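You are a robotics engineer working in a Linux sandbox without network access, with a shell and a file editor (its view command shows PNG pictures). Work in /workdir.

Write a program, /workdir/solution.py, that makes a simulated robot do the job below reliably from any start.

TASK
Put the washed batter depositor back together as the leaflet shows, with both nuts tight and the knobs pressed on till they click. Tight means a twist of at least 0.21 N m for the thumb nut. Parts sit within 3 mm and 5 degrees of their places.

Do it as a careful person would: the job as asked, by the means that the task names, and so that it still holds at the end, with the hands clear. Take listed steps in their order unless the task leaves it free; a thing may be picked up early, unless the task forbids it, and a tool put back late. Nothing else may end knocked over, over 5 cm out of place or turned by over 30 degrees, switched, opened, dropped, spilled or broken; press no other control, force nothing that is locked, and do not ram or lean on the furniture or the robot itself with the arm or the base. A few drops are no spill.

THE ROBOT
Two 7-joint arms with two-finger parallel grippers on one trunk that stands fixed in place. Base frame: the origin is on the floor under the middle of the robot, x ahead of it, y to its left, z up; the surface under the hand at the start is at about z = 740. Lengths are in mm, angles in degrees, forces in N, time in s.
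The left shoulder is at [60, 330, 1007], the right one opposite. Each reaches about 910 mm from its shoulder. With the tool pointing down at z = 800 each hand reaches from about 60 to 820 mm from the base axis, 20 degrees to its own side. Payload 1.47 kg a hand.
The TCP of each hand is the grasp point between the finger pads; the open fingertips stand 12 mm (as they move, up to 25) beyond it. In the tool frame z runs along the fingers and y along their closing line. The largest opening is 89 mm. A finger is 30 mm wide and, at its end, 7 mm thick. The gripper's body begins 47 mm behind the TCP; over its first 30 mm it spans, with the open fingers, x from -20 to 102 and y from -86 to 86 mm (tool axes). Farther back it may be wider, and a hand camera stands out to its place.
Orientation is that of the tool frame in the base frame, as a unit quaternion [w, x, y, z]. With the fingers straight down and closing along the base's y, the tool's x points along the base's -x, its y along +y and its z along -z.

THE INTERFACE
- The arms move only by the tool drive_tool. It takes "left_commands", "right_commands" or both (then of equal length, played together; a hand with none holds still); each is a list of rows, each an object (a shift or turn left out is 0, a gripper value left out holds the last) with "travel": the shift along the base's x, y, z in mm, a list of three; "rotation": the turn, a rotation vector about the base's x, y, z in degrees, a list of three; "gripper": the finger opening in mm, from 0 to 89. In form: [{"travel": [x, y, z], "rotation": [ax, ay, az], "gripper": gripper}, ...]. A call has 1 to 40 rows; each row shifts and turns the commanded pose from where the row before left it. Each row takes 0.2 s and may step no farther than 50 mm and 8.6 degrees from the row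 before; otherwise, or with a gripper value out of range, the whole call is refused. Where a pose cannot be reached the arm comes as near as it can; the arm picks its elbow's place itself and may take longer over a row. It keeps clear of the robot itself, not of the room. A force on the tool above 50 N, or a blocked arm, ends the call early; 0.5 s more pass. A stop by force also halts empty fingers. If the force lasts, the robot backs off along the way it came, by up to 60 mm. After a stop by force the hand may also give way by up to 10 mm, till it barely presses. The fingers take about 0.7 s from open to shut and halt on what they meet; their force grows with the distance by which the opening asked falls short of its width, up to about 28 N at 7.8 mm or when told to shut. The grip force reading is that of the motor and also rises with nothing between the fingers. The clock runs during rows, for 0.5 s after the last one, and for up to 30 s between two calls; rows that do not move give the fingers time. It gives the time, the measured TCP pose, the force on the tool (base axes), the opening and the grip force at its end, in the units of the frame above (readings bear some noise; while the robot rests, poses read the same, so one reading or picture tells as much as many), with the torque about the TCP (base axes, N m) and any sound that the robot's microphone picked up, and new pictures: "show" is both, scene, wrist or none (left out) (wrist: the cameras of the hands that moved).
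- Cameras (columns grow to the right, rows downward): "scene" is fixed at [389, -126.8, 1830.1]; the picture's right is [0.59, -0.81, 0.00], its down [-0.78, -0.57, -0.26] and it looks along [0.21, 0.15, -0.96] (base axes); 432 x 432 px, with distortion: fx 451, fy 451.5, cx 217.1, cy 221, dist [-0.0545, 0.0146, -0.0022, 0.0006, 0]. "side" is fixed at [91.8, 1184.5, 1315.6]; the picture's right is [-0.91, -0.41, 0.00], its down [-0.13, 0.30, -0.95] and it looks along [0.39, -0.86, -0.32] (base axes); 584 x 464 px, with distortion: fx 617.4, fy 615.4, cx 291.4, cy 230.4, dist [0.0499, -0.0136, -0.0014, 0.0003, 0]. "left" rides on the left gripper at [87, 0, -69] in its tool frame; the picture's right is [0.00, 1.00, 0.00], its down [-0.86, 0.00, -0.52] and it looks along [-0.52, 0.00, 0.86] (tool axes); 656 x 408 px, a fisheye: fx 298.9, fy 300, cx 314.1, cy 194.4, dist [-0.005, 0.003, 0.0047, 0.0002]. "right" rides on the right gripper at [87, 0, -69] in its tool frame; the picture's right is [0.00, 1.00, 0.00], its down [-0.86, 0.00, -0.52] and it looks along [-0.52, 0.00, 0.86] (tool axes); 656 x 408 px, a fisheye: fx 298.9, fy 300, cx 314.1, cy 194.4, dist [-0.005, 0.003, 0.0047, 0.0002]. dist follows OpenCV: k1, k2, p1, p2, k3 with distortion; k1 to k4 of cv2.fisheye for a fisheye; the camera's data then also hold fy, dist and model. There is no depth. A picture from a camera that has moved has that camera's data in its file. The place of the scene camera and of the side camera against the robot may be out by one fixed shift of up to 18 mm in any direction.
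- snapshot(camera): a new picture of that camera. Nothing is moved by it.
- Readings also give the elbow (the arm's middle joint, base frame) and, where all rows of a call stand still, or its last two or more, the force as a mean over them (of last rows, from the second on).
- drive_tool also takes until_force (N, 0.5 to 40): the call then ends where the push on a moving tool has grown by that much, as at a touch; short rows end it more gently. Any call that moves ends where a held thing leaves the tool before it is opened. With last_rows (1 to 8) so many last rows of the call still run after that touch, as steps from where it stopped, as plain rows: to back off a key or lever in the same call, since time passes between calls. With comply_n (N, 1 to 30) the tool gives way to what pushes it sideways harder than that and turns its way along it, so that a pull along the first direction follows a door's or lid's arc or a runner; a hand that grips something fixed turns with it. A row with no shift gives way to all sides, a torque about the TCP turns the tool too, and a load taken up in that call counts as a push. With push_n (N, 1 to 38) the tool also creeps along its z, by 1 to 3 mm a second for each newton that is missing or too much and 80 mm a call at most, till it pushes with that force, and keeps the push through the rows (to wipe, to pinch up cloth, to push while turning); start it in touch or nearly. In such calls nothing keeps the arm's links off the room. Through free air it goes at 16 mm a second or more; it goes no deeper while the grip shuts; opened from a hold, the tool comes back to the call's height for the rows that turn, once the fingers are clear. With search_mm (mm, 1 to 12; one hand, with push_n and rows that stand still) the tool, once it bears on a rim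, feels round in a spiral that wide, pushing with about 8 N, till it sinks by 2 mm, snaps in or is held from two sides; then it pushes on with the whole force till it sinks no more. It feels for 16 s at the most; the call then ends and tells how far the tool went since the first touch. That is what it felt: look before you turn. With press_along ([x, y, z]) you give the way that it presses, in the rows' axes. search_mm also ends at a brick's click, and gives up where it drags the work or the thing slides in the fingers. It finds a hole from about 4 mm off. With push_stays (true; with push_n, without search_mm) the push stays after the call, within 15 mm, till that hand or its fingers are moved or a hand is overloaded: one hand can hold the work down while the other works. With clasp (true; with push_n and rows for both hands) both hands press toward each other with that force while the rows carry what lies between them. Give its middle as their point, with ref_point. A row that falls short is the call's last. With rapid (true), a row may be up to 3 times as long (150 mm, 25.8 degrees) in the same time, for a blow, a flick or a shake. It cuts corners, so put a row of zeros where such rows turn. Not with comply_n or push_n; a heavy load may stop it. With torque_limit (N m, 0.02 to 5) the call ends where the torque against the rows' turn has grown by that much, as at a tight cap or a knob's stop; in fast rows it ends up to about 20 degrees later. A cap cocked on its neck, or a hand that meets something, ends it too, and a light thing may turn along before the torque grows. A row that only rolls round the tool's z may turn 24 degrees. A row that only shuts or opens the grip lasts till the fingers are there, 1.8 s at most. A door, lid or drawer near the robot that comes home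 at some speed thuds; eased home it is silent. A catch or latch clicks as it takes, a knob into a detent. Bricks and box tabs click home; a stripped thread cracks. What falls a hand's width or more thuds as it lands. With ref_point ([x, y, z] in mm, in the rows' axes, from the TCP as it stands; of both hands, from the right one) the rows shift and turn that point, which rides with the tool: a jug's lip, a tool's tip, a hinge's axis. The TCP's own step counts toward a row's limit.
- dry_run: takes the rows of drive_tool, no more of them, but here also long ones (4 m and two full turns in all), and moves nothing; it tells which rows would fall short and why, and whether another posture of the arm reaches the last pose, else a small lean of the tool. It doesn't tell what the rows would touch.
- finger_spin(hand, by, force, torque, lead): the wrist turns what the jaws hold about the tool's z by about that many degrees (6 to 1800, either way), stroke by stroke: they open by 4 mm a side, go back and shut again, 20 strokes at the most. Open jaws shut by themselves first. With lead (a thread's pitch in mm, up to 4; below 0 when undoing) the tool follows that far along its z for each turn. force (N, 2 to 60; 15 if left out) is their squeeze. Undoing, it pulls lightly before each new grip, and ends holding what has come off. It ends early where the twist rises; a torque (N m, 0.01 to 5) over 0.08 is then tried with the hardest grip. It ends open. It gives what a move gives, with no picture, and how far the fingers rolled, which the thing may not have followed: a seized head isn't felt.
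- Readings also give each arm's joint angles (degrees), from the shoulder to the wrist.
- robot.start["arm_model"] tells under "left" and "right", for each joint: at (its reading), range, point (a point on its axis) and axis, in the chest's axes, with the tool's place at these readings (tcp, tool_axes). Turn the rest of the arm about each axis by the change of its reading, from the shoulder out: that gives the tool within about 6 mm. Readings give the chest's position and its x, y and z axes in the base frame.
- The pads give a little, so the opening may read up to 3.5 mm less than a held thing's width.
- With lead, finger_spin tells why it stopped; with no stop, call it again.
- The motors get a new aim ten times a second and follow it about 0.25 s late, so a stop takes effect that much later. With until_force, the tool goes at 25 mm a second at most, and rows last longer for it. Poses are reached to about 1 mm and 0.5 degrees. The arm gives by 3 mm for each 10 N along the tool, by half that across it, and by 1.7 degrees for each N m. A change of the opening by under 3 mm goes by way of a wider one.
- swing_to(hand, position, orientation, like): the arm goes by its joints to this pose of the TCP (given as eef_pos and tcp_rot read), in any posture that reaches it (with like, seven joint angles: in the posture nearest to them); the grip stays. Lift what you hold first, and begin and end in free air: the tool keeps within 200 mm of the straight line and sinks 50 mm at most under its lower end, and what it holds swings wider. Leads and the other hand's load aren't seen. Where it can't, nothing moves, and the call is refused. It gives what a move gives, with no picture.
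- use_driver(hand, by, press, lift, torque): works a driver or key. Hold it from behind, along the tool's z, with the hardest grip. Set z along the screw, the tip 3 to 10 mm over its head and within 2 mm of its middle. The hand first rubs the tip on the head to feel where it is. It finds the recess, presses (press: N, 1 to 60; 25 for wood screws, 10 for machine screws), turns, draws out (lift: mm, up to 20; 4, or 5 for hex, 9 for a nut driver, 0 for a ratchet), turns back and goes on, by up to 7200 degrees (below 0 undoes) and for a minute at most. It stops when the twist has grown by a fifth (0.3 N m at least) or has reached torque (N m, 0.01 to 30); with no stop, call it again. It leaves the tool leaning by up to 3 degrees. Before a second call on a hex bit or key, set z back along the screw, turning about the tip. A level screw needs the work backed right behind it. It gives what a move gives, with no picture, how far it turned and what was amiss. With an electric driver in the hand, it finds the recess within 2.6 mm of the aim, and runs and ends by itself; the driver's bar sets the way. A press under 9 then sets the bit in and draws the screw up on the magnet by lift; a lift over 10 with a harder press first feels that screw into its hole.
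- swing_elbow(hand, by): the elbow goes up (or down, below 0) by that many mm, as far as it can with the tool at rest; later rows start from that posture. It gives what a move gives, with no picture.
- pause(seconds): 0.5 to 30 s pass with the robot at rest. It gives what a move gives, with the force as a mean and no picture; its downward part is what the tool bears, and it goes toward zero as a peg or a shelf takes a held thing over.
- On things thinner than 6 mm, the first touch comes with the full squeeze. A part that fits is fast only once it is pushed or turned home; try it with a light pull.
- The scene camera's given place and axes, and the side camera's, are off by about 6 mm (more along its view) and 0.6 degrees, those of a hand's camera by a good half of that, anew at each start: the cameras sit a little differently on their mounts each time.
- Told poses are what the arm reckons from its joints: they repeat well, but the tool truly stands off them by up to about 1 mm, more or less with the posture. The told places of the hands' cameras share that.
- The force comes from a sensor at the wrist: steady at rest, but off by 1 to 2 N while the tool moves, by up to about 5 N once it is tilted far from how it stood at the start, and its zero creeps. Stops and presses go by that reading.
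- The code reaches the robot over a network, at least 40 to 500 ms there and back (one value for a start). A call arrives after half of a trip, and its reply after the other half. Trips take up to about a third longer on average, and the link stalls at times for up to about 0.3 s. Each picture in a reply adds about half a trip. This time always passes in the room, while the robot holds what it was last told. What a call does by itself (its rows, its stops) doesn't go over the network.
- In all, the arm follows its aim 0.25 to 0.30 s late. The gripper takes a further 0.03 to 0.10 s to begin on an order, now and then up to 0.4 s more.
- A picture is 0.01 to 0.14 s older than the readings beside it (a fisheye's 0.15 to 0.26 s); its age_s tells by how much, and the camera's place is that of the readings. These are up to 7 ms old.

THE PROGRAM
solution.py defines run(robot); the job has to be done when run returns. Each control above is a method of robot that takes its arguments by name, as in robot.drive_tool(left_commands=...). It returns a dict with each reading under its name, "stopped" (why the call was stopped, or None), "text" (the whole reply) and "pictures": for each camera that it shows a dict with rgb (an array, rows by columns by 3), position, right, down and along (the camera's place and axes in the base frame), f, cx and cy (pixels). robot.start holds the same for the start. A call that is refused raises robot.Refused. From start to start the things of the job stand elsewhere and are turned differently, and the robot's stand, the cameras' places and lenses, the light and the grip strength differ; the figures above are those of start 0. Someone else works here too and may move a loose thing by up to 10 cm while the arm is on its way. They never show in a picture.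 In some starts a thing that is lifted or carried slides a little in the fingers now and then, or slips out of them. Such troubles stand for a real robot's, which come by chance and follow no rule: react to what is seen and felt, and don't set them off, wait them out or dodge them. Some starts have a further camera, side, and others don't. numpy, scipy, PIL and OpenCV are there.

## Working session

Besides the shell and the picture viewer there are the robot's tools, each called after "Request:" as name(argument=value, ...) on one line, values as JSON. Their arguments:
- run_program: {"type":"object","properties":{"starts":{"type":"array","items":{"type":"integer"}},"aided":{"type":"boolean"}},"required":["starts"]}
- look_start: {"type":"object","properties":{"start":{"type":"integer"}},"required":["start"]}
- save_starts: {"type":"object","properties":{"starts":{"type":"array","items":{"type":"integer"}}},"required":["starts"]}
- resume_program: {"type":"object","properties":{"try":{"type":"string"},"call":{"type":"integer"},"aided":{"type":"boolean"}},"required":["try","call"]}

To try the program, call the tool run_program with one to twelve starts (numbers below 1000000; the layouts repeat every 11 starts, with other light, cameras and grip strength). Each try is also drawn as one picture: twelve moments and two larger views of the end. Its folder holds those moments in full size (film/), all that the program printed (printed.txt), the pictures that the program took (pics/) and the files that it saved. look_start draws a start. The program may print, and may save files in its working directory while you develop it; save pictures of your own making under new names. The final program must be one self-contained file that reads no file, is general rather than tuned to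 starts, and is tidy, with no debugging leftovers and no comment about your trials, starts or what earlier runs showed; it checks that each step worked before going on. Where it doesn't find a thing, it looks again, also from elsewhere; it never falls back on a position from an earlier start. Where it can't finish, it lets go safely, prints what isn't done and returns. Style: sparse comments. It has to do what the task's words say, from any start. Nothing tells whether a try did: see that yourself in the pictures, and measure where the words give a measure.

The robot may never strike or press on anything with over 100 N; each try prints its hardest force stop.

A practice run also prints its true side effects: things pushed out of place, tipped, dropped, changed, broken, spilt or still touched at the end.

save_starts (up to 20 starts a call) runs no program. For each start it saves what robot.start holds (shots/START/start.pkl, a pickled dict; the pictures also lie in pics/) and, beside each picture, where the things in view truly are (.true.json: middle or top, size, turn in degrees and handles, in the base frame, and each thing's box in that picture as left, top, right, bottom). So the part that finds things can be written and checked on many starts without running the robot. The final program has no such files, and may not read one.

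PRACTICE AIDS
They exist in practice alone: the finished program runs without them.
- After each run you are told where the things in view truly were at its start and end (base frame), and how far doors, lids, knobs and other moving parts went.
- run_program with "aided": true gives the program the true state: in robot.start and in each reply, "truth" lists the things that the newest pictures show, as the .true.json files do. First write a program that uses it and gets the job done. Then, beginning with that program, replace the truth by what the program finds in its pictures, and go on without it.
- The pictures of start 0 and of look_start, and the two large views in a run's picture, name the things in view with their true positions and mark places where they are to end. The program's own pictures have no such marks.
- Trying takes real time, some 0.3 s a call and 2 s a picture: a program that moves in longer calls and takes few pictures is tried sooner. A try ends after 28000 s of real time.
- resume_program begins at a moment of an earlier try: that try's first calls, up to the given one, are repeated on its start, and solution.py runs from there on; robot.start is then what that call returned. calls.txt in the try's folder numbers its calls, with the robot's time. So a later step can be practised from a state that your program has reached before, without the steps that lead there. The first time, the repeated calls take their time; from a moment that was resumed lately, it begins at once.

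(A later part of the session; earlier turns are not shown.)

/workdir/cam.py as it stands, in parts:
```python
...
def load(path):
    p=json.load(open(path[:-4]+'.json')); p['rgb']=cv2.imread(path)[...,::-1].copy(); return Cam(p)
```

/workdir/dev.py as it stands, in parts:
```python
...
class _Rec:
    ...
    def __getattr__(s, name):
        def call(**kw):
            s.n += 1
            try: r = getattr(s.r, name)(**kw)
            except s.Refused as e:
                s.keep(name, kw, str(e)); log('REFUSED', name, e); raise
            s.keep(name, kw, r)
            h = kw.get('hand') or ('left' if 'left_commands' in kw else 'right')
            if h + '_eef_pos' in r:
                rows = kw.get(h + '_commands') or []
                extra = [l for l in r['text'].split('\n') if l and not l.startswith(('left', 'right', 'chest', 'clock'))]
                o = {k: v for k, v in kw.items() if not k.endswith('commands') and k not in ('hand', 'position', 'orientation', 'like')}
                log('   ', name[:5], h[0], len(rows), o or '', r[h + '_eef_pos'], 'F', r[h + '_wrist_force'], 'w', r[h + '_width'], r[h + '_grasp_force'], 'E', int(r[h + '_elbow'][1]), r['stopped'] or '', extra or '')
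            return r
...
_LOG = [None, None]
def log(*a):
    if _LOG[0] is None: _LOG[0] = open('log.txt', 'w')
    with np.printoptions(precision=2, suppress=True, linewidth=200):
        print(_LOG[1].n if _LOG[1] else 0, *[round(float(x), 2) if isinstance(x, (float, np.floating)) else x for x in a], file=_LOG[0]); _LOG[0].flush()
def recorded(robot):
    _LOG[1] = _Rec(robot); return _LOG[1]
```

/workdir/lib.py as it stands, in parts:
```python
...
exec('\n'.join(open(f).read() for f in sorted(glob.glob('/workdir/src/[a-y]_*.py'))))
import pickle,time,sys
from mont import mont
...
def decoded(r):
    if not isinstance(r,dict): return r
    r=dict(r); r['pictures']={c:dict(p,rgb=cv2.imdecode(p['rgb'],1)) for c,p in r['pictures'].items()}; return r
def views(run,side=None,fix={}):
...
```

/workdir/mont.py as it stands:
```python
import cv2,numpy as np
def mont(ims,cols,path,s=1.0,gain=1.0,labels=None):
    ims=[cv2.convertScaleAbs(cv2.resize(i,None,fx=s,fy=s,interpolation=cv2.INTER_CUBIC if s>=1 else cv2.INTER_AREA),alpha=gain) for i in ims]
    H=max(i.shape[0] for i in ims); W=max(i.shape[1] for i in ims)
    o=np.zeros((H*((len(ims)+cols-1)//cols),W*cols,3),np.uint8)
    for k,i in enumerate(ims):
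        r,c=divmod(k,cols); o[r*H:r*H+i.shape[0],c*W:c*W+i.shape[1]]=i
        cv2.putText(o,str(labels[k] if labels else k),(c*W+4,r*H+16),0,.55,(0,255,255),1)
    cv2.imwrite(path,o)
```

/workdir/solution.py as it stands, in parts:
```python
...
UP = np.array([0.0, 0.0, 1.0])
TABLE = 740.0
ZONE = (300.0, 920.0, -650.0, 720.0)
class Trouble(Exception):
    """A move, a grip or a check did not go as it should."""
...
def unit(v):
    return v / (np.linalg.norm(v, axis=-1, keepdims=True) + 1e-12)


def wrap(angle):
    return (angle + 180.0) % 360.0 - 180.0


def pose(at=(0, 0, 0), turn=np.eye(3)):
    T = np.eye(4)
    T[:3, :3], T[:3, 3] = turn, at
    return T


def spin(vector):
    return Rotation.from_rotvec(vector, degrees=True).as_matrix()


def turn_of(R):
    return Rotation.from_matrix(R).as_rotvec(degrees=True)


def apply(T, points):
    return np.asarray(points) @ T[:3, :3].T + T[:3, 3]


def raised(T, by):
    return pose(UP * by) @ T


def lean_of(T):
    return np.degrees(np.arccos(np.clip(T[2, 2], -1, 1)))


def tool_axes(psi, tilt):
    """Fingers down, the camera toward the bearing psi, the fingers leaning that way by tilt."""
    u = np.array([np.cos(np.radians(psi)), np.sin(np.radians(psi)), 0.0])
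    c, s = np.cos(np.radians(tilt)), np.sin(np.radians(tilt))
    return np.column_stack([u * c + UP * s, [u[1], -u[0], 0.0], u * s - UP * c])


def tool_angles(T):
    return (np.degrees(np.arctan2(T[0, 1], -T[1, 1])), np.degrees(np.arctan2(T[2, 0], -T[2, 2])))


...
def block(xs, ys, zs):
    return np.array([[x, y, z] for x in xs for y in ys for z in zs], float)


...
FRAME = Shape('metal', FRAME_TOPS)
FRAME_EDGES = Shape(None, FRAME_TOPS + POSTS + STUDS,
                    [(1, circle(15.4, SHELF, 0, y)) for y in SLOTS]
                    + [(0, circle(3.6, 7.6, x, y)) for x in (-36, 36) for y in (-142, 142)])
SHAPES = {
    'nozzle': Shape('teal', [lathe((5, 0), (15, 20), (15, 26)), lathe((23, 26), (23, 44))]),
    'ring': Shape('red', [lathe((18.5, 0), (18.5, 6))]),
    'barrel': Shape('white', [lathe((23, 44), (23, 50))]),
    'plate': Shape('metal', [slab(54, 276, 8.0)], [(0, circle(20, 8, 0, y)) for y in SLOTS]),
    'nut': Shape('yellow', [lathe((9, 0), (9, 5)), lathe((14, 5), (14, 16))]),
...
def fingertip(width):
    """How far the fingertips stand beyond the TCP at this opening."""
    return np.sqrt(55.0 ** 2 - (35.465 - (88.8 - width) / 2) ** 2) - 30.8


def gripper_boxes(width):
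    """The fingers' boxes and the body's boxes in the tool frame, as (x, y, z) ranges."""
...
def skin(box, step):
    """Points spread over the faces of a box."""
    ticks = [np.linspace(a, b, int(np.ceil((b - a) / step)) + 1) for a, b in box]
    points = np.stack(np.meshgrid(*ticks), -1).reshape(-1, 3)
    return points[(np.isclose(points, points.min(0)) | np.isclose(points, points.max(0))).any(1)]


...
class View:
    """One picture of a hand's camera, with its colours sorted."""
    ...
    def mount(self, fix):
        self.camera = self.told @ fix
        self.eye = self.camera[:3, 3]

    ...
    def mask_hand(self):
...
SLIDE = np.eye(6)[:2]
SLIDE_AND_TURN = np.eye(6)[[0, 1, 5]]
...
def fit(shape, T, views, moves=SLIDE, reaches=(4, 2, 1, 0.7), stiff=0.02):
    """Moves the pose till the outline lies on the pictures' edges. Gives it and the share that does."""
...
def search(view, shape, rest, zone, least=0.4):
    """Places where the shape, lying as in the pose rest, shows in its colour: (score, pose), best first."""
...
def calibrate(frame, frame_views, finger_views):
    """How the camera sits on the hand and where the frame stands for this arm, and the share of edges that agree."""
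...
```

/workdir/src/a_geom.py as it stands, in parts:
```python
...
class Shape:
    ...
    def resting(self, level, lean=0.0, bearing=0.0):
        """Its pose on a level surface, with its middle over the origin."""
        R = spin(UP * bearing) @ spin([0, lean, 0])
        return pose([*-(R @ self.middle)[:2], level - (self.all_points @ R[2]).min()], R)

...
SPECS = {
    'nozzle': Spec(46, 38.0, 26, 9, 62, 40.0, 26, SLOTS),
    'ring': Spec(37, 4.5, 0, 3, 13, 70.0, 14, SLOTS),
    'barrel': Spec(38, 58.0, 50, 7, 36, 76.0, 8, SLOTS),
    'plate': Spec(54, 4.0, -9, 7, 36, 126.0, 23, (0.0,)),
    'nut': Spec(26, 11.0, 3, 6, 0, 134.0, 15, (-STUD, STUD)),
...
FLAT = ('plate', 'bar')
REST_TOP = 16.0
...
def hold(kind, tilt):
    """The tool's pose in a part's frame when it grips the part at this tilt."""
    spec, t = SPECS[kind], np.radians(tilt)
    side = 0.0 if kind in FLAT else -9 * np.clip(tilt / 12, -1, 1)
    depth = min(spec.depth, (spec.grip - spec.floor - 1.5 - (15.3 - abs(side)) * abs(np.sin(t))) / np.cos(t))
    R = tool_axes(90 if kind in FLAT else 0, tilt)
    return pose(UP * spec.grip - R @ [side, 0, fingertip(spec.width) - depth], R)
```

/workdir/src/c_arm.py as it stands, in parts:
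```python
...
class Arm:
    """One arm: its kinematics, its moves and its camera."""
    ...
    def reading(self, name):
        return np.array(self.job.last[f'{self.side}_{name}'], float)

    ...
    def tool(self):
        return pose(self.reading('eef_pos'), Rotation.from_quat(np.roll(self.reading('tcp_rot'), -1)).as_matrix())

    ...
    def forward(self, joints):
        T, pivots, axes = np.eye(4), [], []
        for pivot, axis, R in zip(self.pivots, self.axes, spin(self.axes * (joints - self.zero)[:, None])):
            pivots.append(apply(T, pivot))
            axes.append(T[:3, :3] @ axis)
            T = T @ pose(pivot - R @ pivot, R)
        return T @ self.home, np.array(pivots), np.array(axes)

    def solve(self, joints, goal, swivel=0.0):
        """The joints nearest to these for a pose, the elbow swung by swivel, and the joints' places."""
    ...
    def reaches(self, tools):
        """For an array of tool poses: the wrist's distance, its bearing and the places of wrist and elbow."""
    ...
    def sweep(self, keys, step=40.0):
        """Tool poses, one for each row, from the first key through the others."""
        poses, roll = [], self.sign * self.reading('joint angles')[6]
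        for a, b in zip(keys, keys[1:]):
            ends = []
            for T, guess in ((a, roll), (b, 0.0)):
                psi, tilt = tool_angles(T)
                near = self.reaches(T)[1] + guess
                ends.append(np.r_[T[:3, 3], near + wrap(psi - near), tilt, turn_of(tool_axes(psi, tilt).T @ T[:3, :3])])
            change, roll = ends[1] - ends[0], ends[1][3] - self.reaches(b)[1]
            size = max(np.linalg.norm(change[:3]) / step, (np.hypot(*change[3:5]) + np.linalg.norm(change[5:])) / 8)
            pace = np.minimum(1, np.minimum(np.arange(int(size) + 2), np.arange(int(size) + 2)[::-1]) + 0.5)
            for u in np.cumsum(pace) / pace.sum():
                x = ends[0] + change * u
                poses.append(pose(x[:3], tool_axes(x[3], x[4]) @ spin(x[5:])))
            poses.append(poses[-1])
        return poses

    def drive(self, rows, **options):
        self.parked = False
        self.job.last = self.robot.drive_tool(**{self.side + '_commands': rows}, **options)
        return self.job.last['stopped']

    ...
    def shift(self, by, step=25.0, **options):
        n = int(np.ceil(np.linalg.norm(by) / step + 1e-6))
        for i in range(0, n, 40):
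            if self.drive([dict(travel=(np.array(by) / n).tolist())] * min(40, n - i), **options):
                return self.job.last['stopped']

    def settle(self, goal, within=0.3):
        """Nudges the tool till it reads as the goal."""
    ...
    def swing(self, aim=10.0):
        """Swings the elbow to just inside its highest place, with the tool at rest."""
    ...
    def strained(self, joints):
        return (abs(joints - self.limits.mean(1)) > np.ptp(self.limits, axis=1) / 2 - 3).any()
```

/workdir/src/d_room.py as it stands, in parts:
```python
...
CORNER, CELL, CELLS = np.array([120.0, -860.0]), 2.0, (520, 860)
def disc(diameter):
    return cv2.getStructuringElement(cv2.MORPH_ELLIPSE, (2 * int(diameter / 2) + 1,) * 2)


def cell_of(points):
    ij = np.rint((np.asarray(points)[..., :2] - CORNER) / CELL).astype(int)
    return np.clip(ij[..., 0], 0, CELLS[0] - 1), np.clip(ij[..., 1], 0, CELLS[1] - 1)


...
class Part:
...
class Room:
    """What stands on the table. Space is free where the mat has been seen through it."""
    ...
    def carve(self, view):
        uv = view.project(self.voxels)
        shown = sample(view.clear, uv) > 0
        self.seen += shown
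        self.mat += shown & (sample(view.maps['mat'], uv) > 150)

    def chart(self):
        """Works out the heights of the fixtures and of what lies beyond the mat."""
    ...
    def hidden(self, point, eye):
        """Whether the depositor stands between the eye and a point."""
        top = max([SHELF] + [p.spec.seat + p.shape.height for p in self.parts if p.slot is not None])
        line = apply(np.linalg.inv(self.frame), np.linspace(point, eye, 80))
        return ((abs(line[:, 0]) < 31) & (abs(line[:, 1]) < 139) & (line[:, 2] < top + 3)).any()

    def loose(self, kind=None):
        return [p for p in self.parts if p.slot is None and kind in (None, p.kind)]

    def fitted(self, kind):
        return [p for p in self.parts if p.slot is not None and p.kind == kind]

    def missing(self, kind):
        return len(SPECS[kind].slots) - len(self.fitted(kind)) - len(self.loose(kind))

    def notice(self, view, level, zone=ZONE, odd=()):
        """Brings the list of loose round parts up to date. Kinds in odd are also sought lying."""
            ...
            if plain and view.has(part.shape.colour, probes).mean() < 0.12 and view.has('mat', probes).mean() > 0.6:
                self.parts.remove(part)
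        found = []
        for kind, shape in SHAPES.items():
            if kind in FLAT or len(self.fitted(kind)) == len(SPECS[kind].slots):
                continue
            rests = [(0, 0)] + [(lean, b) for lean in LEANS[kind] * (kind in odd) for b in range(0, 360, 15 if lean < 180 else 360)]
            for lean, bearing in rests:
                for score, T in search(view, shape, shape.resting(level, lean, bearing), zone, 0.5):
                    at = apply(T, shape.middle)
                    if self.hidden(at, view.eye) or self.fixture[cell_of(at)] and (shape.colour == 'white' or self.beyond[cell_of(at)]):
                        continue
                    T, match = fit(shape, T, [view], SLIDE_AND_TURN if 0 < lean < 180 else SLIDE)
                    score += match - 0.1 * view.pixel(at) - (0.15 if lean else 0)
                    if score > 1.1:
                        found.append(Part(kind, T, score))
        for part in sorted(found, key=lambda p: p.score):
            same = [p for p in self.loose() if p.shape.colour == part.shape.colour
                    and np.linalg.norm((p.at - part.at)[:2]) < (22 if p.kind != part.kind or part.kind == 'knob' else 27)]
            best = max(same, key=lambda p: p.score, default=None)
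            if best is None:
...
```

View /workdir/v/a.png

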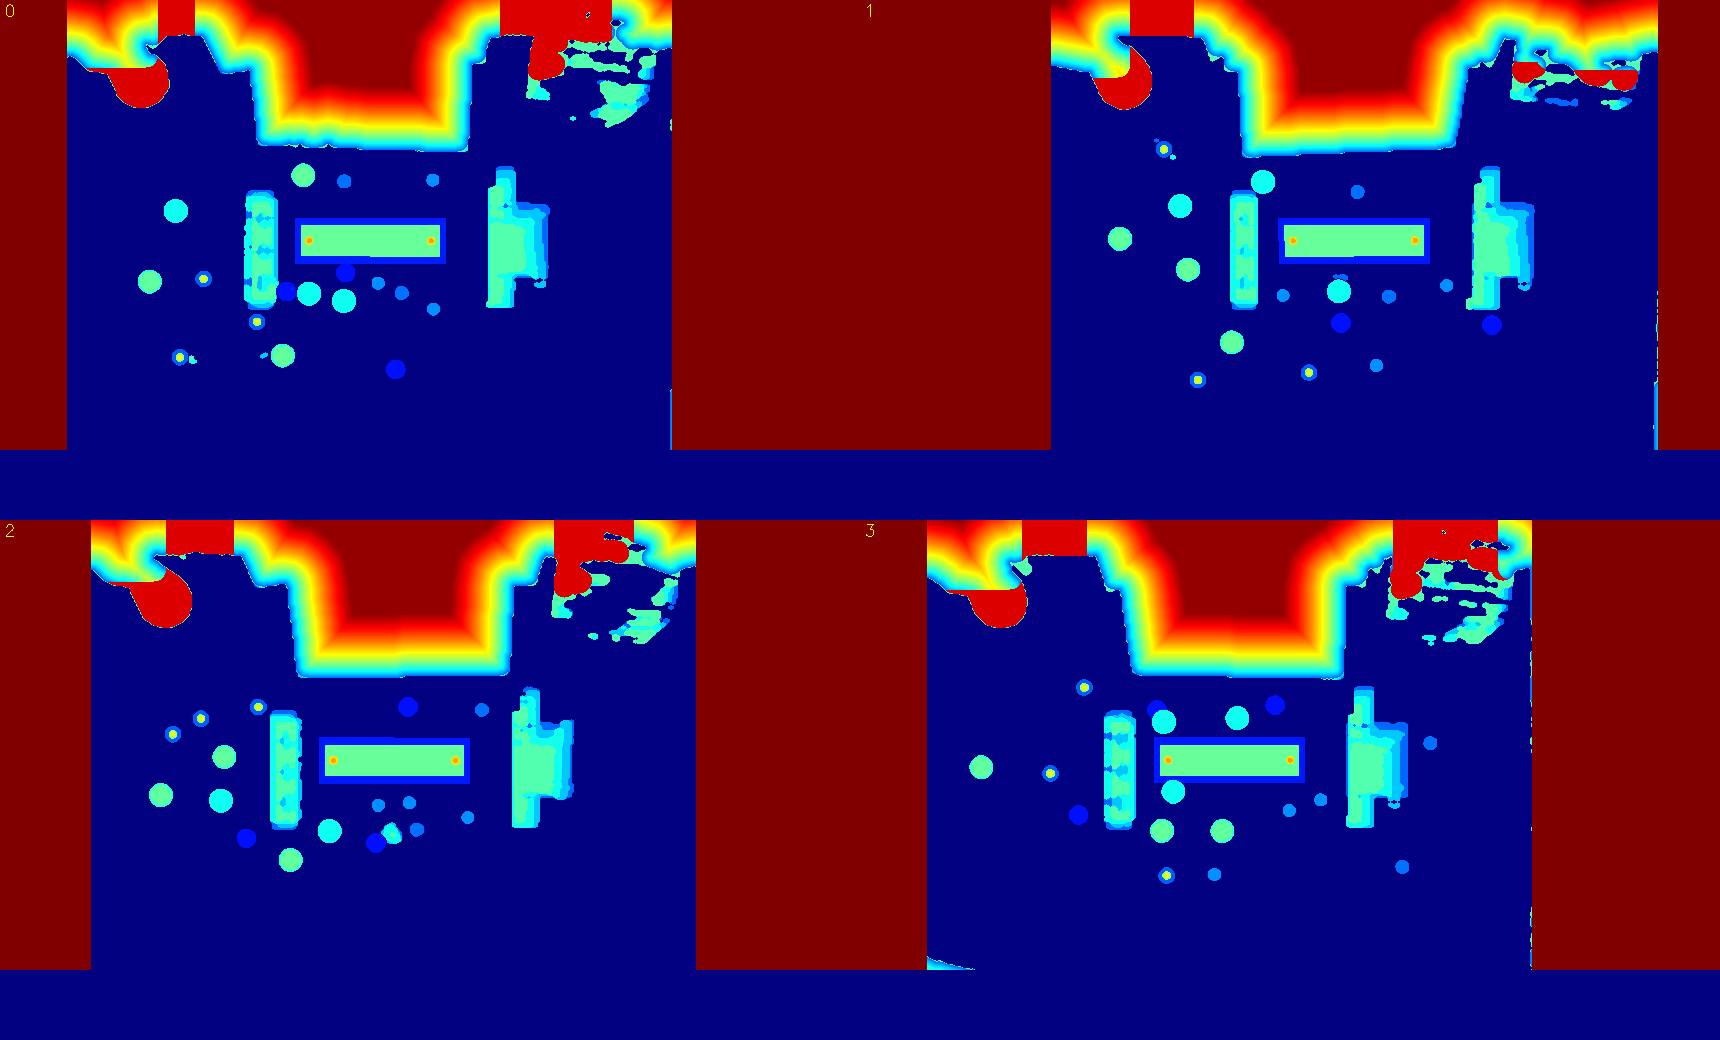

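```bash
cd /workdir && python3 - <<'E'
s=open('src/d_room.py').read()
s=s.replace("T, match = fit(shape, T, [view], SLIDE_AND_TURN if 0 < lean < 180 else SLIDE)","T, match = fit(shape, T, [view], loose_moves(T), stiff=0.1 if lean else 0.02)")
s=s.replace("zone, 0.5):","zone, 0.42 if lean else 0.5):")
s+='''

def loose_moves(T):
    """The ways in which the pose of a round part on the table is open."""
    if not 30 < lean_of(T) < 150:
        return SLIDE
    return np.vstack([SLIDE_AND_TURN, np.r_[0, 0, 0, unit(np.cross(UP, T[:3, 2]))]])
'''
open('src/d_room.py','w').write(s)
E
cat > src/e_plan.py <<'E'


# ---------------------------------------------------------------- planning

Plan = namedtuple('Plan', 'cost arm part pick opening place slot')
BEARINGS = np.arange(-180.0, 180.0, 7.5)
TILTS = (0, 6, 12, 18, 24, 30, 36, 42)
LIFT = 95.0


def hand_points(opening, step=3.5):
    fingers, body = gripper_boxes(opening)
    return (np.vstack([skin(box, step if i % 4 < 2 else 2 * step) for i, box in enumerate(fingers)]),
            np.vstack([skin(box, 3.2 * step) for box in body]))


def sunk(heights, tools, points):
    """For each tool pose, how deep the points lie under the tops of things."""
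    world = np.einsum('nij,pj->npi', tools[:, :3, :3], points) + tools[:, None, :3, 3]
    return (heights[cell_of(world)] - world[..., 2]).max(1)


def grown(heights, by):
    return cv2.dilate(heights, disc(2 * by / CELL))


class Space:
    """Rates how crowded the hand would be."""

    def __init__(self, heights):
        self.maps = [grown(heights, by) for by in (0, 2, 4, 8, 14)]

    def crowding(self, tools, opening):
        fingers, body = hand_points(opening)
        cost = np.zeros(len(tools))
        for points, lower, prices in ((fingers, 0, (100, 6, 2, 0.6, 0.2)), (body, 4, (100, 100, 20, 3, 0.6))):
            open_ = np.arange(len(tools))
            for heights, price in list(zip(self.maps, prices))[::-1]:
                open_ = open_[sunk(heights, tools[open_], points) > -lower] if len(open_) else open_
                cost[open_] += price
        return cost


def strain(arm, other, tools, rise):
    """Rates tool poses, and the same poses higher up, for the arm's reach and the room for its elbow."""
    cost, psi = np.zeros(len(tools)), np.degrees(np.arctan2(tools[:, 0, 1], -tools[:, 1, 1]))
    for T in (tools, raised(tools, rise)):
        far, bearing, wrist, elbow = arm.reaches(T)
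        roll = abs(wrap(psi - bearing))
        bend = np.degrees(np.arccos((unit(wrist - elbow) * T[:, :3, 2]).sum(1)))
        near = np.linalg.norm((T[:, :3, 3] - other.rest[:3, 3])[:, :2], axis=1)
        cost += np.maximum(far - 615, 0) / 25 + np.maximum(roll - 110, 0) / 50 + np.maximum(30 - bend, 0) / 20
        cost[(far > 641) | (far < 290) | (roll > 152) | (arm.sign * elbow[:, 1] > arm.elbow_limit + 15) | (near < 240)] = np.inf
    return cost


def rated(space, arm, other, tools, opening, rise):
    cost = strain(arm, other, tools, rise)
    able = np.isfinite(cost)
    if able.any():
        cost[able] += space.crowding(tools[able], opening)
    return cost


def grasps(part, tilt):
    """The tool poses that grip a part where it is, at this tilt to its axis."""
    T, turns = part.T.copy(), (0.0, 180.0)
    if part.kind not in FLAT and lean_of(T) < 12:
        T = pose(apply(T, UP * part.spec.grip) - UP * part.spec.grip)
        turns = BEARINGS
    elif part.kind not in FLAT:
        across = unit(np.cross(UP, T[:3, 2]))
        T[:3, :2] = np.column_stack([np.cross(across, T[:3, 2]), across])
    return np.array([T @ pose(turn=spin(UP * a)) @ hold(part.kind, tilt) for a in turns])


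def tilts_for(part):
    if part.kind in FLAT or lean_of(part.T) < 12:
        return TILTS + (-6, -12)
    return np.arange(12.0, 80.0, 6.0)


def seat_of(arm, kind, slot):
    return arm.frame @ pose((0, slot, SPECS[kind].seat))


def plans(room, arms, parts, slots, only=None):
    """Ways to bring one of the parts to one of the slots, or else to a free spot on the way, cheapest first."""
    kind, spec, out = parts[0].kind, parts[0].spec, []
    for part in parts:
        space = Space(room.heights(without=part))
        for arm, other in (arms, arms[::-1]):
            for tilt in tilts_for(part) if only in (None, arm) else ():
                tools, best = grasps(part, tilt), None
                for gap, price in ((11, 0.0), (6, 0.8)):
                    cost = rated(space, arm, other, tools, spec.width + gap, LIFT) + price
                    cost += 0.3 * np.linalg.norm(tools[:, :3, :3] - arm.tool[:3, :3], axis=(1, 2))
                    cost[tools[:, 2, 2] > -0.55] = np.inf
                    if best is None or cost.min() < best[0]:
                        best = cost.min(), tools[cost.argmin()], spec.width + gap
                    if best[0] < 2:
                        break
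                if best[0] > 60:
                    continue
                base = best[0] + abs(tilt) / 15 + (tilt < 0) + 0.5 * arm.parked + 4 * part.misses + 5 * max(0, 1.4 - part.score)
                for slot in slots if abs(tilt) <= spec.tilt else ():
                    cost, place = placing(space, arm, other, kind, seat_of(arm, kind, slot), tilt)
                    out.append(Plan(base + cost, arm, part, best[1], best[2], place, slot))
                if kind not in FLAT:
                    out.append(Plan(base + (16 if kind == 'nozzle' else 7), arm, part, best[1], best[2], None, None))
    return sorted((p for p in out if p.cost < 90), key=lambda p: p.cost)


def placing(space, arm, other, kind, seat, tilt):
    """The cheapest tool pose that sets a part, held at this tilt, on a seat."""
    spec = SPECS[kind]
    tools = grasps(Part(kind, seat), tilt)
    cost = rated(space, arm, other, raised(tools, spec.entry * (kind == 'ring')), spec.width + 7, spec.entry + 30)
    return cost.min(), tools[cost.argmin()]
E
cat > src/f_job.py <<'E'


# ---------------------------------------------------------------- the job

class Job:
    def __init__(self, robot):
        self.robot, self.last = robot, robot.start
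        self.arms = (Arm(self, 'right'), Arm(self, 'left'))
        self.room, self.views, self.load = None, [], None

    def other(self, arm):
        return self.arms[arm is self.arms[0]]

    # ---- getting about

    def route(self, arm, goal):
        """The corners of a way to the goal that keeps the hand and its load above everything."""
        start, points = arm.tool, np.vstack(hand_points(arm.opening, 8))
        if self.load:
            points = np.vstack([points, apply(self.load[1], self.load[0].shape.all_points)])
        heights = self.room.heights(without=self.load and self.load[0])
        wide, close = grown(heights, 22), grown(heights, 6)
        ends = max(sunk(close, np.array([start, goal]), points).max(), -5)
        low = min(start[2, 3], goal[2, 3])
        for top in low + np.arange(0, 330, 22.0):
            for pull in (0, 40, 90, 150):
                corners = []
                for T in (start, goal):
                    up = raised(T, max(top - T[2, 3], 0))
                    inward = unit((arm.shoulder - T[:3, 3]) * [1, 1, 0])
                    corners.append(pose(inward * pull * (arm.reaches(up)[0] > 600)) @ up)
                keys = [start, *corners, goal]
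                cross = np.array(arm.sweep(corners, 20))
                if sunk(wide, cross, points).max() > -16:
                    break
                whole = np.array(arm.sweep(keys, 20))
                if arm.reaches(whole)[0].max() < 645 and sunk(close, whole, points).max() <= ends + 2:
                    return keys
        raise Trouble('no clear way')

    def travel(self, arm, goal):
        self.park(self.other(arm))
        start = arm.tool
        if np.linalg.norm((goal - start)[:2, 3]) < 8 and np.linalg.norm((goal - start)[:3, :3]) < 0.1:
            return self.glide(arm, [start, goal])
        keys = self.route(arm, goal)
        self.glide(arm, keys[:2])
        poses, swung = arm.sweep([arm.tool, keys[2]]), False
        while poses:
            joints, n = arm.reading('joint angles'), 0
            for T in poses:
                joints, pivots = arm.solve(joints, T)
                if joints is None or arm.strained(joints) or arm.sign * pivots[3, 1] > arm.elbow_limit + 8:
                    break
                if n > 1 and not -30 < arm.swivel(pivots) < 50:
                    break
                n += 1
            if n == 0 and swung:
                raise Trouble('the arm cannot go that way')
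            if n and arm.run(poses[:n]):
                raise Trouble(self.last['stopped'])
            poses, swung = poses[n:], n == 0
            swivel = arm.swivel(arm.forward(arm.reading('joint angles'))[1])
            if poses or not -12 < swivel < 32:
                arm.swing(30 if swung and swivel > 4 else 10)
        self.glide(arm, [arm.tool, goal])

    def glide(self, arm, keys):
        if np.abs(keys[0] - keys[-1]).max() > 1.5 and arm.run(arm.sweep(keys)):
            raise Trouble(self.last['stopped'])

    def park(self, arm):
        if not arm.parked and self.busy is arm:
            self.busy = None
            self.travel(arm, arm.rest)
            arm.parked = True
        self.busy = self.other(arm)

    # ---- looking round

    def look(self, arm):
        view = arm.look()
        self.room.carve(view)
        return view

    def find_frame(self, views):
        found = []
        for view in views:
            for yaw in (0, -6, 6, -12, 12):
                for _, T in search(view, FRAME, FRAME.resting(TABLE + 6.9, 0, yaw), (440, 860, -400, 400), 0.45)[:3]:
                    found.append(fit(FRAME_EDGES, T, views, SLIDE_AND_TURN, (12, 8, 5, 4)))
        T, match = max(found, key=lambda f: f[1], default=(None, 0))
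        log('frame', [(round(m, 2), T[:2, 3]) for T, m in sorted(found, key=lambda f: -f[1])[:5]])
        return T if match > 0.4 else None

    def rechart(self, frame):
        self.room = Room(frame)
        for view in self.views:
            self.room.carve(view)
        self.room.chart()
        for arm, edge in zip(self.arms, self.room.sides):
            arm.elbow_limit = max(arm.sign * self.robot.start[arm.side + '_elbow'][1], arm.sign * edge - 135)

    def free_spot(self, near, able):
        """The place on the mat, near a point, with the most room round it among those that pass the test."""
        room = cv2.distanceTransform(np.uint8(self.room.heights(without=self.load and self.load[0]) < TABLE + 1), cv2.DIST_L2, 5) * CELL
        spots = block(np.arange(380, 640, 15.0), np.arange(-420, 421, 15.0), [0.0])
        worth = np.minimum(room[cell_of(spots)], 110) - 0.12 * np.linalg.norm(spots[:, :2] - near, axis=1)
        for spot in spots[np.argsort(-worth)][:400]:
            if room[cell_of(spot)] > 40 and able(spot):
                return spot
        raise Trouble('no free spot')

    def set_up(self, arm):
        """Finds how the arm's camera sits, and where the frame and the table are for this arm."""
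        s, (x, y) = arm.sign, self.room.frame[:2, 3]
        own = s * np.clip(s * y, -30, 400)
        arm.grip(89)
        frame_views = []
        for at, psi, tilt in (((x - 135, own + s * 50, 1000), -s * 150, 0), ((x - 110, own + s * 40, 985), -s * 100, 10),
                              ((x - 45, own + s * 40, 980), -s * 45, 30), ((x - 25, own, 965), 0, 31),
                              ((x - 60, own + s * 20, 950), s * 80, 0), ((x + 10, y + s * 330, 1000), 0, 31)):
            self.travel(arm, pose(at, tool_axes(psi, tilt)))
            frame_views.append(self.look(arm))
        self.room.chart()

        def over(spot, height, tilt=0):
            return pose(spot + UP * (TABLE + height), tool_axes(arm.reaches(pose(spot + UP * 800, tool_axes(0, 0)))[1], tilt))

        spot = self.free_spot((560, y + s * 120), lambda p: strain(arm, self.other(arm), over(p, 30)[None], 180)[0] < 0.5)
        self.travel(arm, over(spot, 190))
        finger_views = []
        for opening in (89, 60, 30):
            arm.grip(opening)
            finger_views.append(self.look(arm))
        self.glide(arm, [arm.tool, over(spot, 40)])
        level = self.touch(arm, 24) - fingertip(arm.width)
        log('level', level)
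        arm.shift(UP * 130)
        start = self.room.frame.copy()
        start[2, 3] = level
        arm.fix, arm.frame, agree = calibrate(start, frame_views[:5], finger_views)
        log('cal', arm.fix[:3, 3], arm.frame[:3, 3], turn_of(arm.frame[:3, :3])[2], agree)
        for view in [self.views[self.arms.index(arm)], frame_views[5]]:
            view.mount(arm.fix)
            view.mask_hand()
        self.views += frame_views + finger_views[:1]

    def touch(self, arm, far, force=3.0):
        """Lowers the tool till it touches, and gives its height there."""
        if not arm.shift(-UP * far, 1.2, until_force=force):
            raise Trouble('nothing to touch')
        return arm.tool[2, 3]

    def survey(self):
        self.views = [View(self.last['pictures'][arm.side], arm.width) for arm in self.arms]
        frame = self.find_frame(self.views)
        self.rechart(frame)
        self.busy = self.arms[1]
        for arm in self.arms:
            self.set_up(arm)
        self.rechart(self.arms[0].frame)
        for view in self.views:
            self.room.notice(view, self.level)
        self.room.chart()

    @property
    def level(self):
        return np.mean([arm.frame[2, 3] for arm in self.arms])

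    def seek(self, kind):
        """Looks for parts of a kind that are still missing."""
        for view in sorted(self.views, key=lambda v: v.eye[2]):
            if self.room.missing(kind) <= 0:
                break
            if kind in FLAT:
                self.notice_flat(kind, view)
            else:
                self.room.notice(view, self.level, odd=[kind])
        self.room.chart()

    def notice_flat(self, kind, view):
        shape, found = SHAPES[kind], []
        for yaw in range(0, 180, 6):
            for score, T in search(view, shape, shape.resting(self.level + REST_TOP, 0, yaw), ZONE, 0.42)[:2]:
                if not self.room.hidden(T[:3, 3], view.eye):
                    T, match = fit(shape, T, [view], SLIDE_AND_TURN, (7, 4, 2, 1))
                    found.append(Part(kind, T, score + match))
        log('flat', [(round(p.score, 2), p.at, turn_of(p.T[:3, :3])[2].round(1)) for p in sorted(found, key=lambda p: -p.score)[:4]])
        best = max(found, key=lambda p: p.score, default=None)
        if best and best.score > (1.3 if kind == 'plate' else 1.0):
            self.room.parts.append(best)

    # ---- taking and setting down

    def choose(self, parts, slots, only=None):
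        for plan in plans(self.room, self.arms, parts, slots, only)[:40]:
            arm = plan.arm
            if plan.slot is None:
                plan = self.by_way_of_table(plan)
            if plan and arm.can([arm.tool, raised(plan.pick, LIFT), plan.pick, raised(plan.pick, LIFT),
                                 raised(plan.place, plan.part.spec.entry + 30), plan.place]):
                log('plan', plan.part.kind, plan.part.at, lean_of(plan.part.T), arm.side, plan.cost, np.array(tool_angles(plan.pick)), plan.opening, plan.slot, np.array(tool_angles(plan.place)))
                return plan
        raise Trouble('no way to take it')

    def by_way_of_table(self, plan):
        arm, part = plan.arm, plan.part
        tilt = tool_angles(np.linalg.inv(self.upright(part, plan.pick)) @ plan.pick)[1]
        space = Space(self.room.heights(without=part))

        def option(spot):
            return placing(space, arm, self.other(arm), part.kind, pose(spot + UP * arm.frame[2, 3]), tilt)

        try:
            spot = self.free_spot((520, 0), lambda p: abs(p[1]) < 130 and np.linalg.norm(p[:2] - part.at[:2]) > 30 and option(p)[0] < 3)
        except Trouble:
            return None
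        return plan._replace(place=option(spot)[1])

    @staticmethod
    def upright(part, tool):
        """The part's pose once the pads have centred and squared it."""
        H = np.linalg.inv(tool) @ part.T
        grip, axis = apply(H, UP * part.spec.grip) * [1, 0, 1], unit(H[:3, 2] * [1, 0, 1])
        if part.kind in FLAT:
            x = np.array([0, np.sign(H[1, 0]), 0.0])
        else:
            x = np.cross([0, -1.0, 0], axis)
        return tool @ pose(grip - axis * part.spec.grip, np.column_stack([x, np.cross(axis, x), axis]))

    def sight(self, arm, part, views):
        """Measures a loose part's pose."""
        shape = part.shape
        if part.kind in FLAT:
            T = part.T.copy()
            T[2, 3] = arm.frame[2, 3] + REST_TOP
            return fit(shape, T, views, SLIDE_AND_TURN, (6, 3, 1.5, 0.7))
        T = part.T.copy()
        if lean_of(T) < 12 and T[2, 3] < self.level + 2.5:
            T = pose((*(apply(T, shape.middle)[:2]), arm.frame[2, 3]))
        T, match = fit(shape, T, views, loose_moves(T), (6, 3, 1.5, 0.7))
        across = unit(np.cross(UP + [0.01, 0, 0], T[:3, 2]))
        moves = np.vstack([np.eye(6)[:3], np.r_[0, 0, 0, across], np.r_[0, 0, 0, np.cross(across, T[:3, 2])]])
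        free, better = fit(shape, T, views, moves, (3, 1.5, 0.7), stiff=0.3)
        log('  sight', len(views), T[:3, 3], match, 'free', free[:3, 3], lean_of(free), better)
        if lean_of(T) > 12 or better > match + 0.15 and part.kind == 'nozzle':
            return free, better
        return T, match

    def take(self, plan, slots):
        arm, part = plan.arm, plan.part
        arm.grip(min(89, plan.opening + 30))
        self.travel(arm, raised(plan.pick, LIFT))
        first = self.look(arm)
        x, y = part.at[:2]
        part.score = min(part.score, 1.3)
        self.room.notice(first, arm.frame[2, 3], (x - 150, x + 150, y - 150, y + 150))
        T, match = self.sight(arm, part, [first])
        if match < 0.45 or part not in self.room.parts:
            raise Trouble('it is not where it was')
        part.T, part.score = T, 1 + match
        self.room.chart()
        plan = self.choose([part], slots, arm)
        tips = apply(plan.pick, [0, 0, fingertip(plan.opening)])[2] - 15 * abs(plan.pick[2, 0])
        hover = apply(part.T, part.shape.all_points)[:, 2].max() + 12 - tips
        if np.linalg.norm((plan.pick - arm.tool)[:3, :3]) > 0.1:
            self.travel(arm, raised(plan.pick, LIFT))
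        arm.grip(plan.opening)
        self.glide(arm, [arm.tool, raised(plan.pick, hover)])
        second = arm.look()
        T, match = self.sight(arm, part, [first, second])
        if match < 0.45 or fit(part.shape, T, [second], reaches=(1,))[1] < 0.35:
            raise Trouble('it has moved')
        before, part.T = part.at, T
        pick = pose(part.at - before) @ plan.pick
        if part.kind in FLAT:
            pick = pose(part.at, spin(UP * turn_of(T[:3, :3] @ self.upright(part, pick)[:3, :3].T)[2])) @ pose(-part.at) @ pick
        arm.settle(raised(pick, hover), 0.6)
        if arm.shift(-UP * (hover - 3.5), 5, until_force=5):
            raise Trouble('the fingers met something')
        if part.kind == 'ring':
            self.touch(arm, 10)
            pick[2, 3] = arm.tool[2, 3] + 2.2
        arm.settle(pick, 0.5)
        arm.grip(part.spec.width - (3 if part.kind == 'ring' else 9))
        view = arm.look()
        log('  grip', part.kind, arm.width, arm.reading('grasp_force'), arm.reading('wrist_force'))
        if not -5 < arm.width - part.spec.width < 2:
            raise Trouble('the grip missed')
        H = np.linalg.inv(view.tool) @ self.upright(part, view.tool)
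        self.load = (part, H)
        self.seen = self.in_hand(view, H)[0]
        if arm.shift(UP * 30, 8):
            raise Trouble(self.last['stopped'])
        return plan

    def in_hand(self, view, H):
        """Measures the load's pose in the tool frame."""
        R = view.tool[:3, :3]
        moves = np.array([np.r_[R[:, 0], 0, 0, 0], np.r_[R[:, 2], 0, 0, 0], np.r_[0, 0, 0, R[:, 1]], np.r_[R[:, 1], 0, 0, 0] * 0.3])
        T, match = fit(self.load[0].shape, view.tool @ H, [view], moves, (4, 2, 1, 0.5), stiff=1.0)
        seen = np.linalg.inv(view.tool) @ T
        log('  in hand', apply(seen, self.load[0].shape.middle) - apply(H, self.load[0].shape.middle), turn_of(seen[:3, :3] @ H[:3, :3].T)[1], match)
        return seen, match

    def bring(self, plan):
        """Carries the load to just above its place. Gives the tool's pose with the load in place."""
        arm, (part, H) = plan.arm, self.load
        seat = self.upright_under(plan)
        self.travel(arm, raised(seat @ np.linalg.inv(H), part.spec.entry + 18))
        view = arm.look()
        seen, match = self.in_hand(view, self.seen)
        return seat @ np.linalg.inv(H)

    def upright_under(self, plan):
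        """The load's pose in its place, turned so that the tool comes as planned."""
        arm, (part, H) = plan.arm, self.load
        planned = plan.place @ H
        if part.kind in FLAT:
            seat = seat_of(arm, part.kind, plan.slot)
            return seat @ pose(turn=spin(UP * 180 * (seat[:3, 0] @ planned[:3, 0] < 0)))
        at = (*planned[:2, 3], arm.frame[2, 3]) if plan.slot is None else seat_of(arm, part.kind, plan.slot)[:3, 3]
        return pose(at, spin(UP * np.degrees(np.arctan2(planned[1, 0], planned[0, 0]))))

    def release(self, arm, T, slot):
        part = self.load[0]
        arm.grip(part.spec.width + 7)
        self.load, part.T, part.slot = None, T, slot
        arm.shift(UP * 45, 15)

    def lower(self, arm, goal, entry, force=6.0):
        """Lowers the load into its place. Gives how far above it the tool came to rest."""
        self.glide(arm, [arm.tool, raised(goal, entry + 3)])
        arm.settle(raised(goal, entry + 3))
        arm.shift(-UP * (entry + 8), 1.5, until_force=force)
        log('  lowered', (arm.tool - goal)[:3, 3], arm.reading('wrist_force'))
        if (arm.tool - goal)[2, 3] > 3:
            arm.drive([{}], push_n=10, search_mm=4, press_along=[0, 0, -1])
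            log('  searched', (arm.tool - goal)[:3, 3], arm.reading('wrist_force'))
        return (arm.tool - goal)[2, 3]

    def fit_one(self, kind):
        slots = [s for s in SPECS[kind].slots if s not in [p.slot for p in self.room.fitted(kind)]]
        self.seek(kind)
        plan = self.take(self.choose(self.room.loose(kind), slots), slots)
        arm, part = plan.arm, plan.part
        goal = self.bring(plan)
        T = goal @ self.load[1]
        if plan.slot is None:
            self.lower(arm, goal, 0, 3)
        elif kind == 'ring':
            self.lower(arm, raised(goal, 13), 0, 3)
        elif kind == 'nut':
            self.lower(arm, raised(goal, 15), 0, 4)
            self.last = self.robot.finger_spin(hand=arm.side, by=1800, lead=1.25, torque=0.3)
            log('  spun', (arm.tool - goal)[:3, 3])
            raise SystemExit
        else:
            self.lower(arm, goal, part.spec.entry)
        self.release(arm, T, plan.slot)
        view = arm.look()
        seen, match = fit(part.shape, T, [view], np.eye(6)[:3])
        log('  check', (seen - T)[:3, 3], match)

    def assemble(self):
        for kind, spec in SPECS.items():
            while len(self.room.fitted(kind)) < len(spec.slots):
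                checkpoint(self, kind)
                self.fit_one(kind)
E
python3 - <<'E'
s=open('/workdir/src/c_arm.py').read()
s=s.replace('''    def drive(self''','''    def can(self, keys):
        """Whether the joints allow this way, with the elbow kept up."""
        joints = self.reading('joint angles')
        pivots = self.forward(joints)[1]
        for T in self.sweep(keys, 60):
            joints, pivots = self.solve(joints, T, np.clip(10 - self.swivel(pivots), -8, 8))
            if joints is None and self.reaches(T)[0] > 641:
                return False
            if joints is None or self.strained(joints):
                return False
        return True

    def drive(self''',1).replace('''            if joints is None and self.reaches(T)[0] > 641:
                return False
''','')
open('/workdir/src/c_arm.py','w').write(s)
s=open('/workdir/dev.py').read()
s+='''
_STOP = [None]
def _dump(o):
    d = dict(o.__dict__)
    for k in ('robot', 'last'): d.pop(k, None)
    return d
def checkpoint(job, kind):
    import types
    arms = [{k: v for k, v in a.__dict__.items() if k not in ('robot', 'job')} for a in job.arms]
    room = {k: v for k, v in job.room.__dict__.items() if k not in ('voxels', 'parts')}
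    parts = [{k: v for k, v in p.__dict__.items() if k not in ('shape', 'spec')} for p in job.room.parts]
    rest = {k: v for k, v in job.__dict__.items() if k not in ('robot', 'last', 'arms', 'room', 'views', 'load', 'busy')}
    views = [dict({k: v for k, v in w.__dict__.items()}, image=np.uint8(np.clip(w.image * 80, 0, 255))) for w in job.views]
    import gzip
    n = _LOG[1].n
    _pk.dump((arms, room, parts, rest, job.arms.index(job.busy) if job.busy else None, job.robot.start['arm_model']), gzip.open('state_%d.pkl' % n, 'wb', 1))
    if not _STOP[0] or _STOP[0] != [id(w) for w in job.views]:
        _STOP[0] = [id(w) for w in job.views]; _pk.dump(views, gzip.open('views_%d.pkl' % n, 'wb', 1))
    log('CHECKPOINT', kind, len(job.room.fitted(kind)), job.last['clock'])
    if UNTIL == kind: raise SystemExit
def restore(robot, run, n):
    import gzip, glob
    arms, room, parts, rest, busy, model = _pk.load(gzip.open('/workdir/runs/%s/state_%d.pkl' % (run, n)))
    job = Job.__new__(Job); job.__dict__.update(rest); job.robot = robot; job.last = robot.start; job.load = None
    robot.start.setdefault('arm_model', model)
    job.arms = tuple(Arm.__new__(Arm) for a in arms)
    for a, d in zip(job.arms, arms): a.__dict__.update(d); a.robot = robot; a.job = job
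    job.room = Room(room['frame']); job.room.__dict__.update(room)
    for d in parts:
        p = Part(d['kind'], d['T']); p.__dict__.update(d); job.room.parts.append(p)
    job.busy = None if busy is None else job.arms[busy]
    k = max(m for m in (int(f.split('_')[-1][:-4]) for f in glob.glob('/workdir/runs/%s/views_*.pkl' % run)) if m <= n)
    job.views = []
    for d in _pk.load(gzip.open('/workdir/runs/%s/views_%d.pkl' % (run, k))):
        w = View.__new__(View); w.__dict__.update(d); w.image = np.float32(w.image) / 80; job.views.append(w)
    return job
def run(robot):
    robot = recorded(robot); t0 = _tm.process_time()
    try:
        if RESUME:
            robot.n = RESUME[1]; job = restore(robot, *RESUME)
        else:
            job = Job(robot); job.survey()
        job.assemble()
    except SystemExit: log('exit')
    except Exception: log(_tb.format_exc()); print(_tb.format_exc()[-600:])
    log('cpu', _tm.process_time() - t0)
'''
open('/workdir/dev.py','w').write(s)
E
cat > build.sh <<'E'
#!/bin/bash
# build.sh [UNTIL] [run call]
cd /workdir; cat src/[a-y]_*.py dev.py > solution.py
echo "UNTIL = '$1'" >> solution.py
if [ -n "$2" ]; then echo "RESUME = ('$2', $3)" >> solution.py; else echo "RESUME = None" >> solution.py; fi
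python3 -m pyflakes solution.py 2>/dev/null; python3 -c "import ast;ast.parse(open('solution.py').read())"
E
chmod +x build.sh; sed -i 's/^import pickle,time,sys/import pickle,time,sys\ndef log(*a): print(*a)\ndef checkpoint(*a): pass/' lib.py; ./build.sh barrel
```

```text
(no output)
```

Request:
run_program(starts=[2,7], aided=true)

```text
start 2: the program ran to its end; ended at 435 s after 228 calls; force stops 0; side effects: none; picture: runs/009_start2/film.png
truly, at the start (base frame, mm): nozzle middle [753.0, 189.0, 762.0], turned 102.0 degrees; seal ring middle [378.0, 209.0, 743.0], turned -127.0 degrees; barrel middle [698.0, 383.0, 772.0], turned -135.0 degrees; piston middle [549.0, 554.0, 792.0], turned 26.0 degrees; nozzle middle [783.0, 89.0, 762.0], turned -153.0 degrees; seal ring middle [498.0, -107.0, 743.0], turned 9.0 degrees; barrel middle [547.0, 385.0, 772.0], turned -9.0 degrees; piston middle [530.0, 485.0, 792.0], turned -10.0 degrees; nozzle middle [663.0, 471.0, 762.0], turned 110.0 degrees; seal ring middle [580.0, -43.0, 743.0], turned -78.0 degrees; barrel middle [564.0, 197.0, 772.0], turned 93.0 degrees; piston middle [805.0, 357.0, 792.0], turned 85.0 degrees; clamp plate middle [678.0, -192.0, 760.0], turned 0.0 degrees; push bar middle [661.0, -259.0, 760.0], turned 3.0 degrees; knob middle [603.0, 102.0, 750.0], turned 70.0 degrees; knob middle [538.0, -301.0, 750.0], turned 52.0 degrees
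truly, at the end (base frame, mm): nozzle middle [678.0, 132.0, 800.0], turned 132.0 degrees; seal ring middle [677.0, 132.0, 812.0], turned 103.0 degrees; barrel middle [698.0, 383.0, 772.0], turned -135.0 degrees; piston middle [549.0, 554.0, 792.0], turned 26.0 degrees; nozzle middle [677.0, 9.0, 800.0], turned 147.0 degrees; seal ring middle [678.0, 10.0, 812.0], turned 49.0 degrees; barrel middle [547.0, 385.0, 772.0], turned -9.0 degrees; piston middle [530.0, 485.0, 792.0], turned -10.0 degrees; nozzle middle [677.0, 70.0, 800.0], turned 72.0 degrees; seal ring middle [678.0, 71.0, 812.0], turned -81.0 degrees; barrel middle [564.0, 197.0, 772.0], turned 93.0 degrees; piston middle [805.0, 357.0, 792.0], turned 85.0 degrees; clamp plate middle [678.0, -192.0, 760.0], turned 0.0 degrees; push bar middle [661.0, -259.0, 760.0], turned 3.0 degrees; knob middle [603.0, 102.0, 750.0], turned 70.0 degrees; knob middle [538.0, -301.0, 750.0], turned 52.0 degrees

start 7: the program ran to its end; ended at 373 s after 224 calls; force stops 0; side effects: none; picture: runs/009_start7/film.png
truly, at the start (base frame, mm): nozzle middle [454.0, 30.0, 762.0], turned 110.0 degrees; seal ring middle [541.0, -89.0, 743.0], turned 19.0 degrees; barrel middle [520.0, 174.0, 772.0], turned 133.0 degrees; piston middle [564.0, 540.0, 792.0], turned 38.0 degrees; nozzle middle [599.0, 431.0, 762.0], turned 138.0 degrees; seal ring middle [584.0, 56.0, 743.0], turned 72.0 degrees; barrel middle [387.0, 133.0, 772.0], turned 26.0 degrees; piston middle [782.0, 203.0, 792.0], turned 133.0 degrees; nozzle middle [740.0, 74.0, 762.0], turned 152.0 degrees; seal ring middle [438.0, -134.0, 743.0], turned -40.0 degrees; barrel middle [754.0, 396.0, 772.0], turned -92.0 degrees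; piston middle [692.0, 368.0, 792.0], turned 172.0 degrees; clamp plate middle [678.0, -192.0, 760.0], turned 0.0 degrees; push bar middle [677.0, -266.0, 760.0], turned -1.0 degrees; knob middle [791.0, -89.0, 750.0], turned -94.0 degrees; knob middle [470.0, -53.0, 750.0], turned -60.0 degrees
truly, at the end (base frame, mm): nozzle middle [677.0, 69.0, 800.0], turned -10.0 degrees; seal ring middle [677.0, 70.0, 812.0], turned -21.0 degrees; barrel middle [520.0, 174.0, 772.0], turned 133.0 degrees; piston middle [564.0, 540.0, 792.0], turned 38.0 degrees; nozzle middle [678.0, 132.0, 800.0], turned 116.0 degrees; seal ring middle [677.0, 132.0, 812.0], turned 89.0 degrees; barrel middle [387.0, 133.0, 772.0], turned 26.0 degrees; piston middle [782.0, 203.0, 792.0], turned 133.0 degrees; nozzle middle [678.0, 9.0, 800.0], turned 61.0 degrees; seal ring middle [678.0, 9.0, 812.0], turned 2.0 degrees; barrel middle [754.0, 396.0, 772.0], turned -92.0 degrees; piston middle [692.0, 368.0, 792.0], turned 172.0 degrees; clamp plate middle [678.0, -192.0, 760.0], turned 0.0 degrees; push bar middle [677.0, -266.0, 760.0], turned -1.0 degrees; knob middle [791.0, -89.0, 750.0], turned -94.0 degrees; knob middle [470.0, -53.0, 750.0], turned -60.0 degrees
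```

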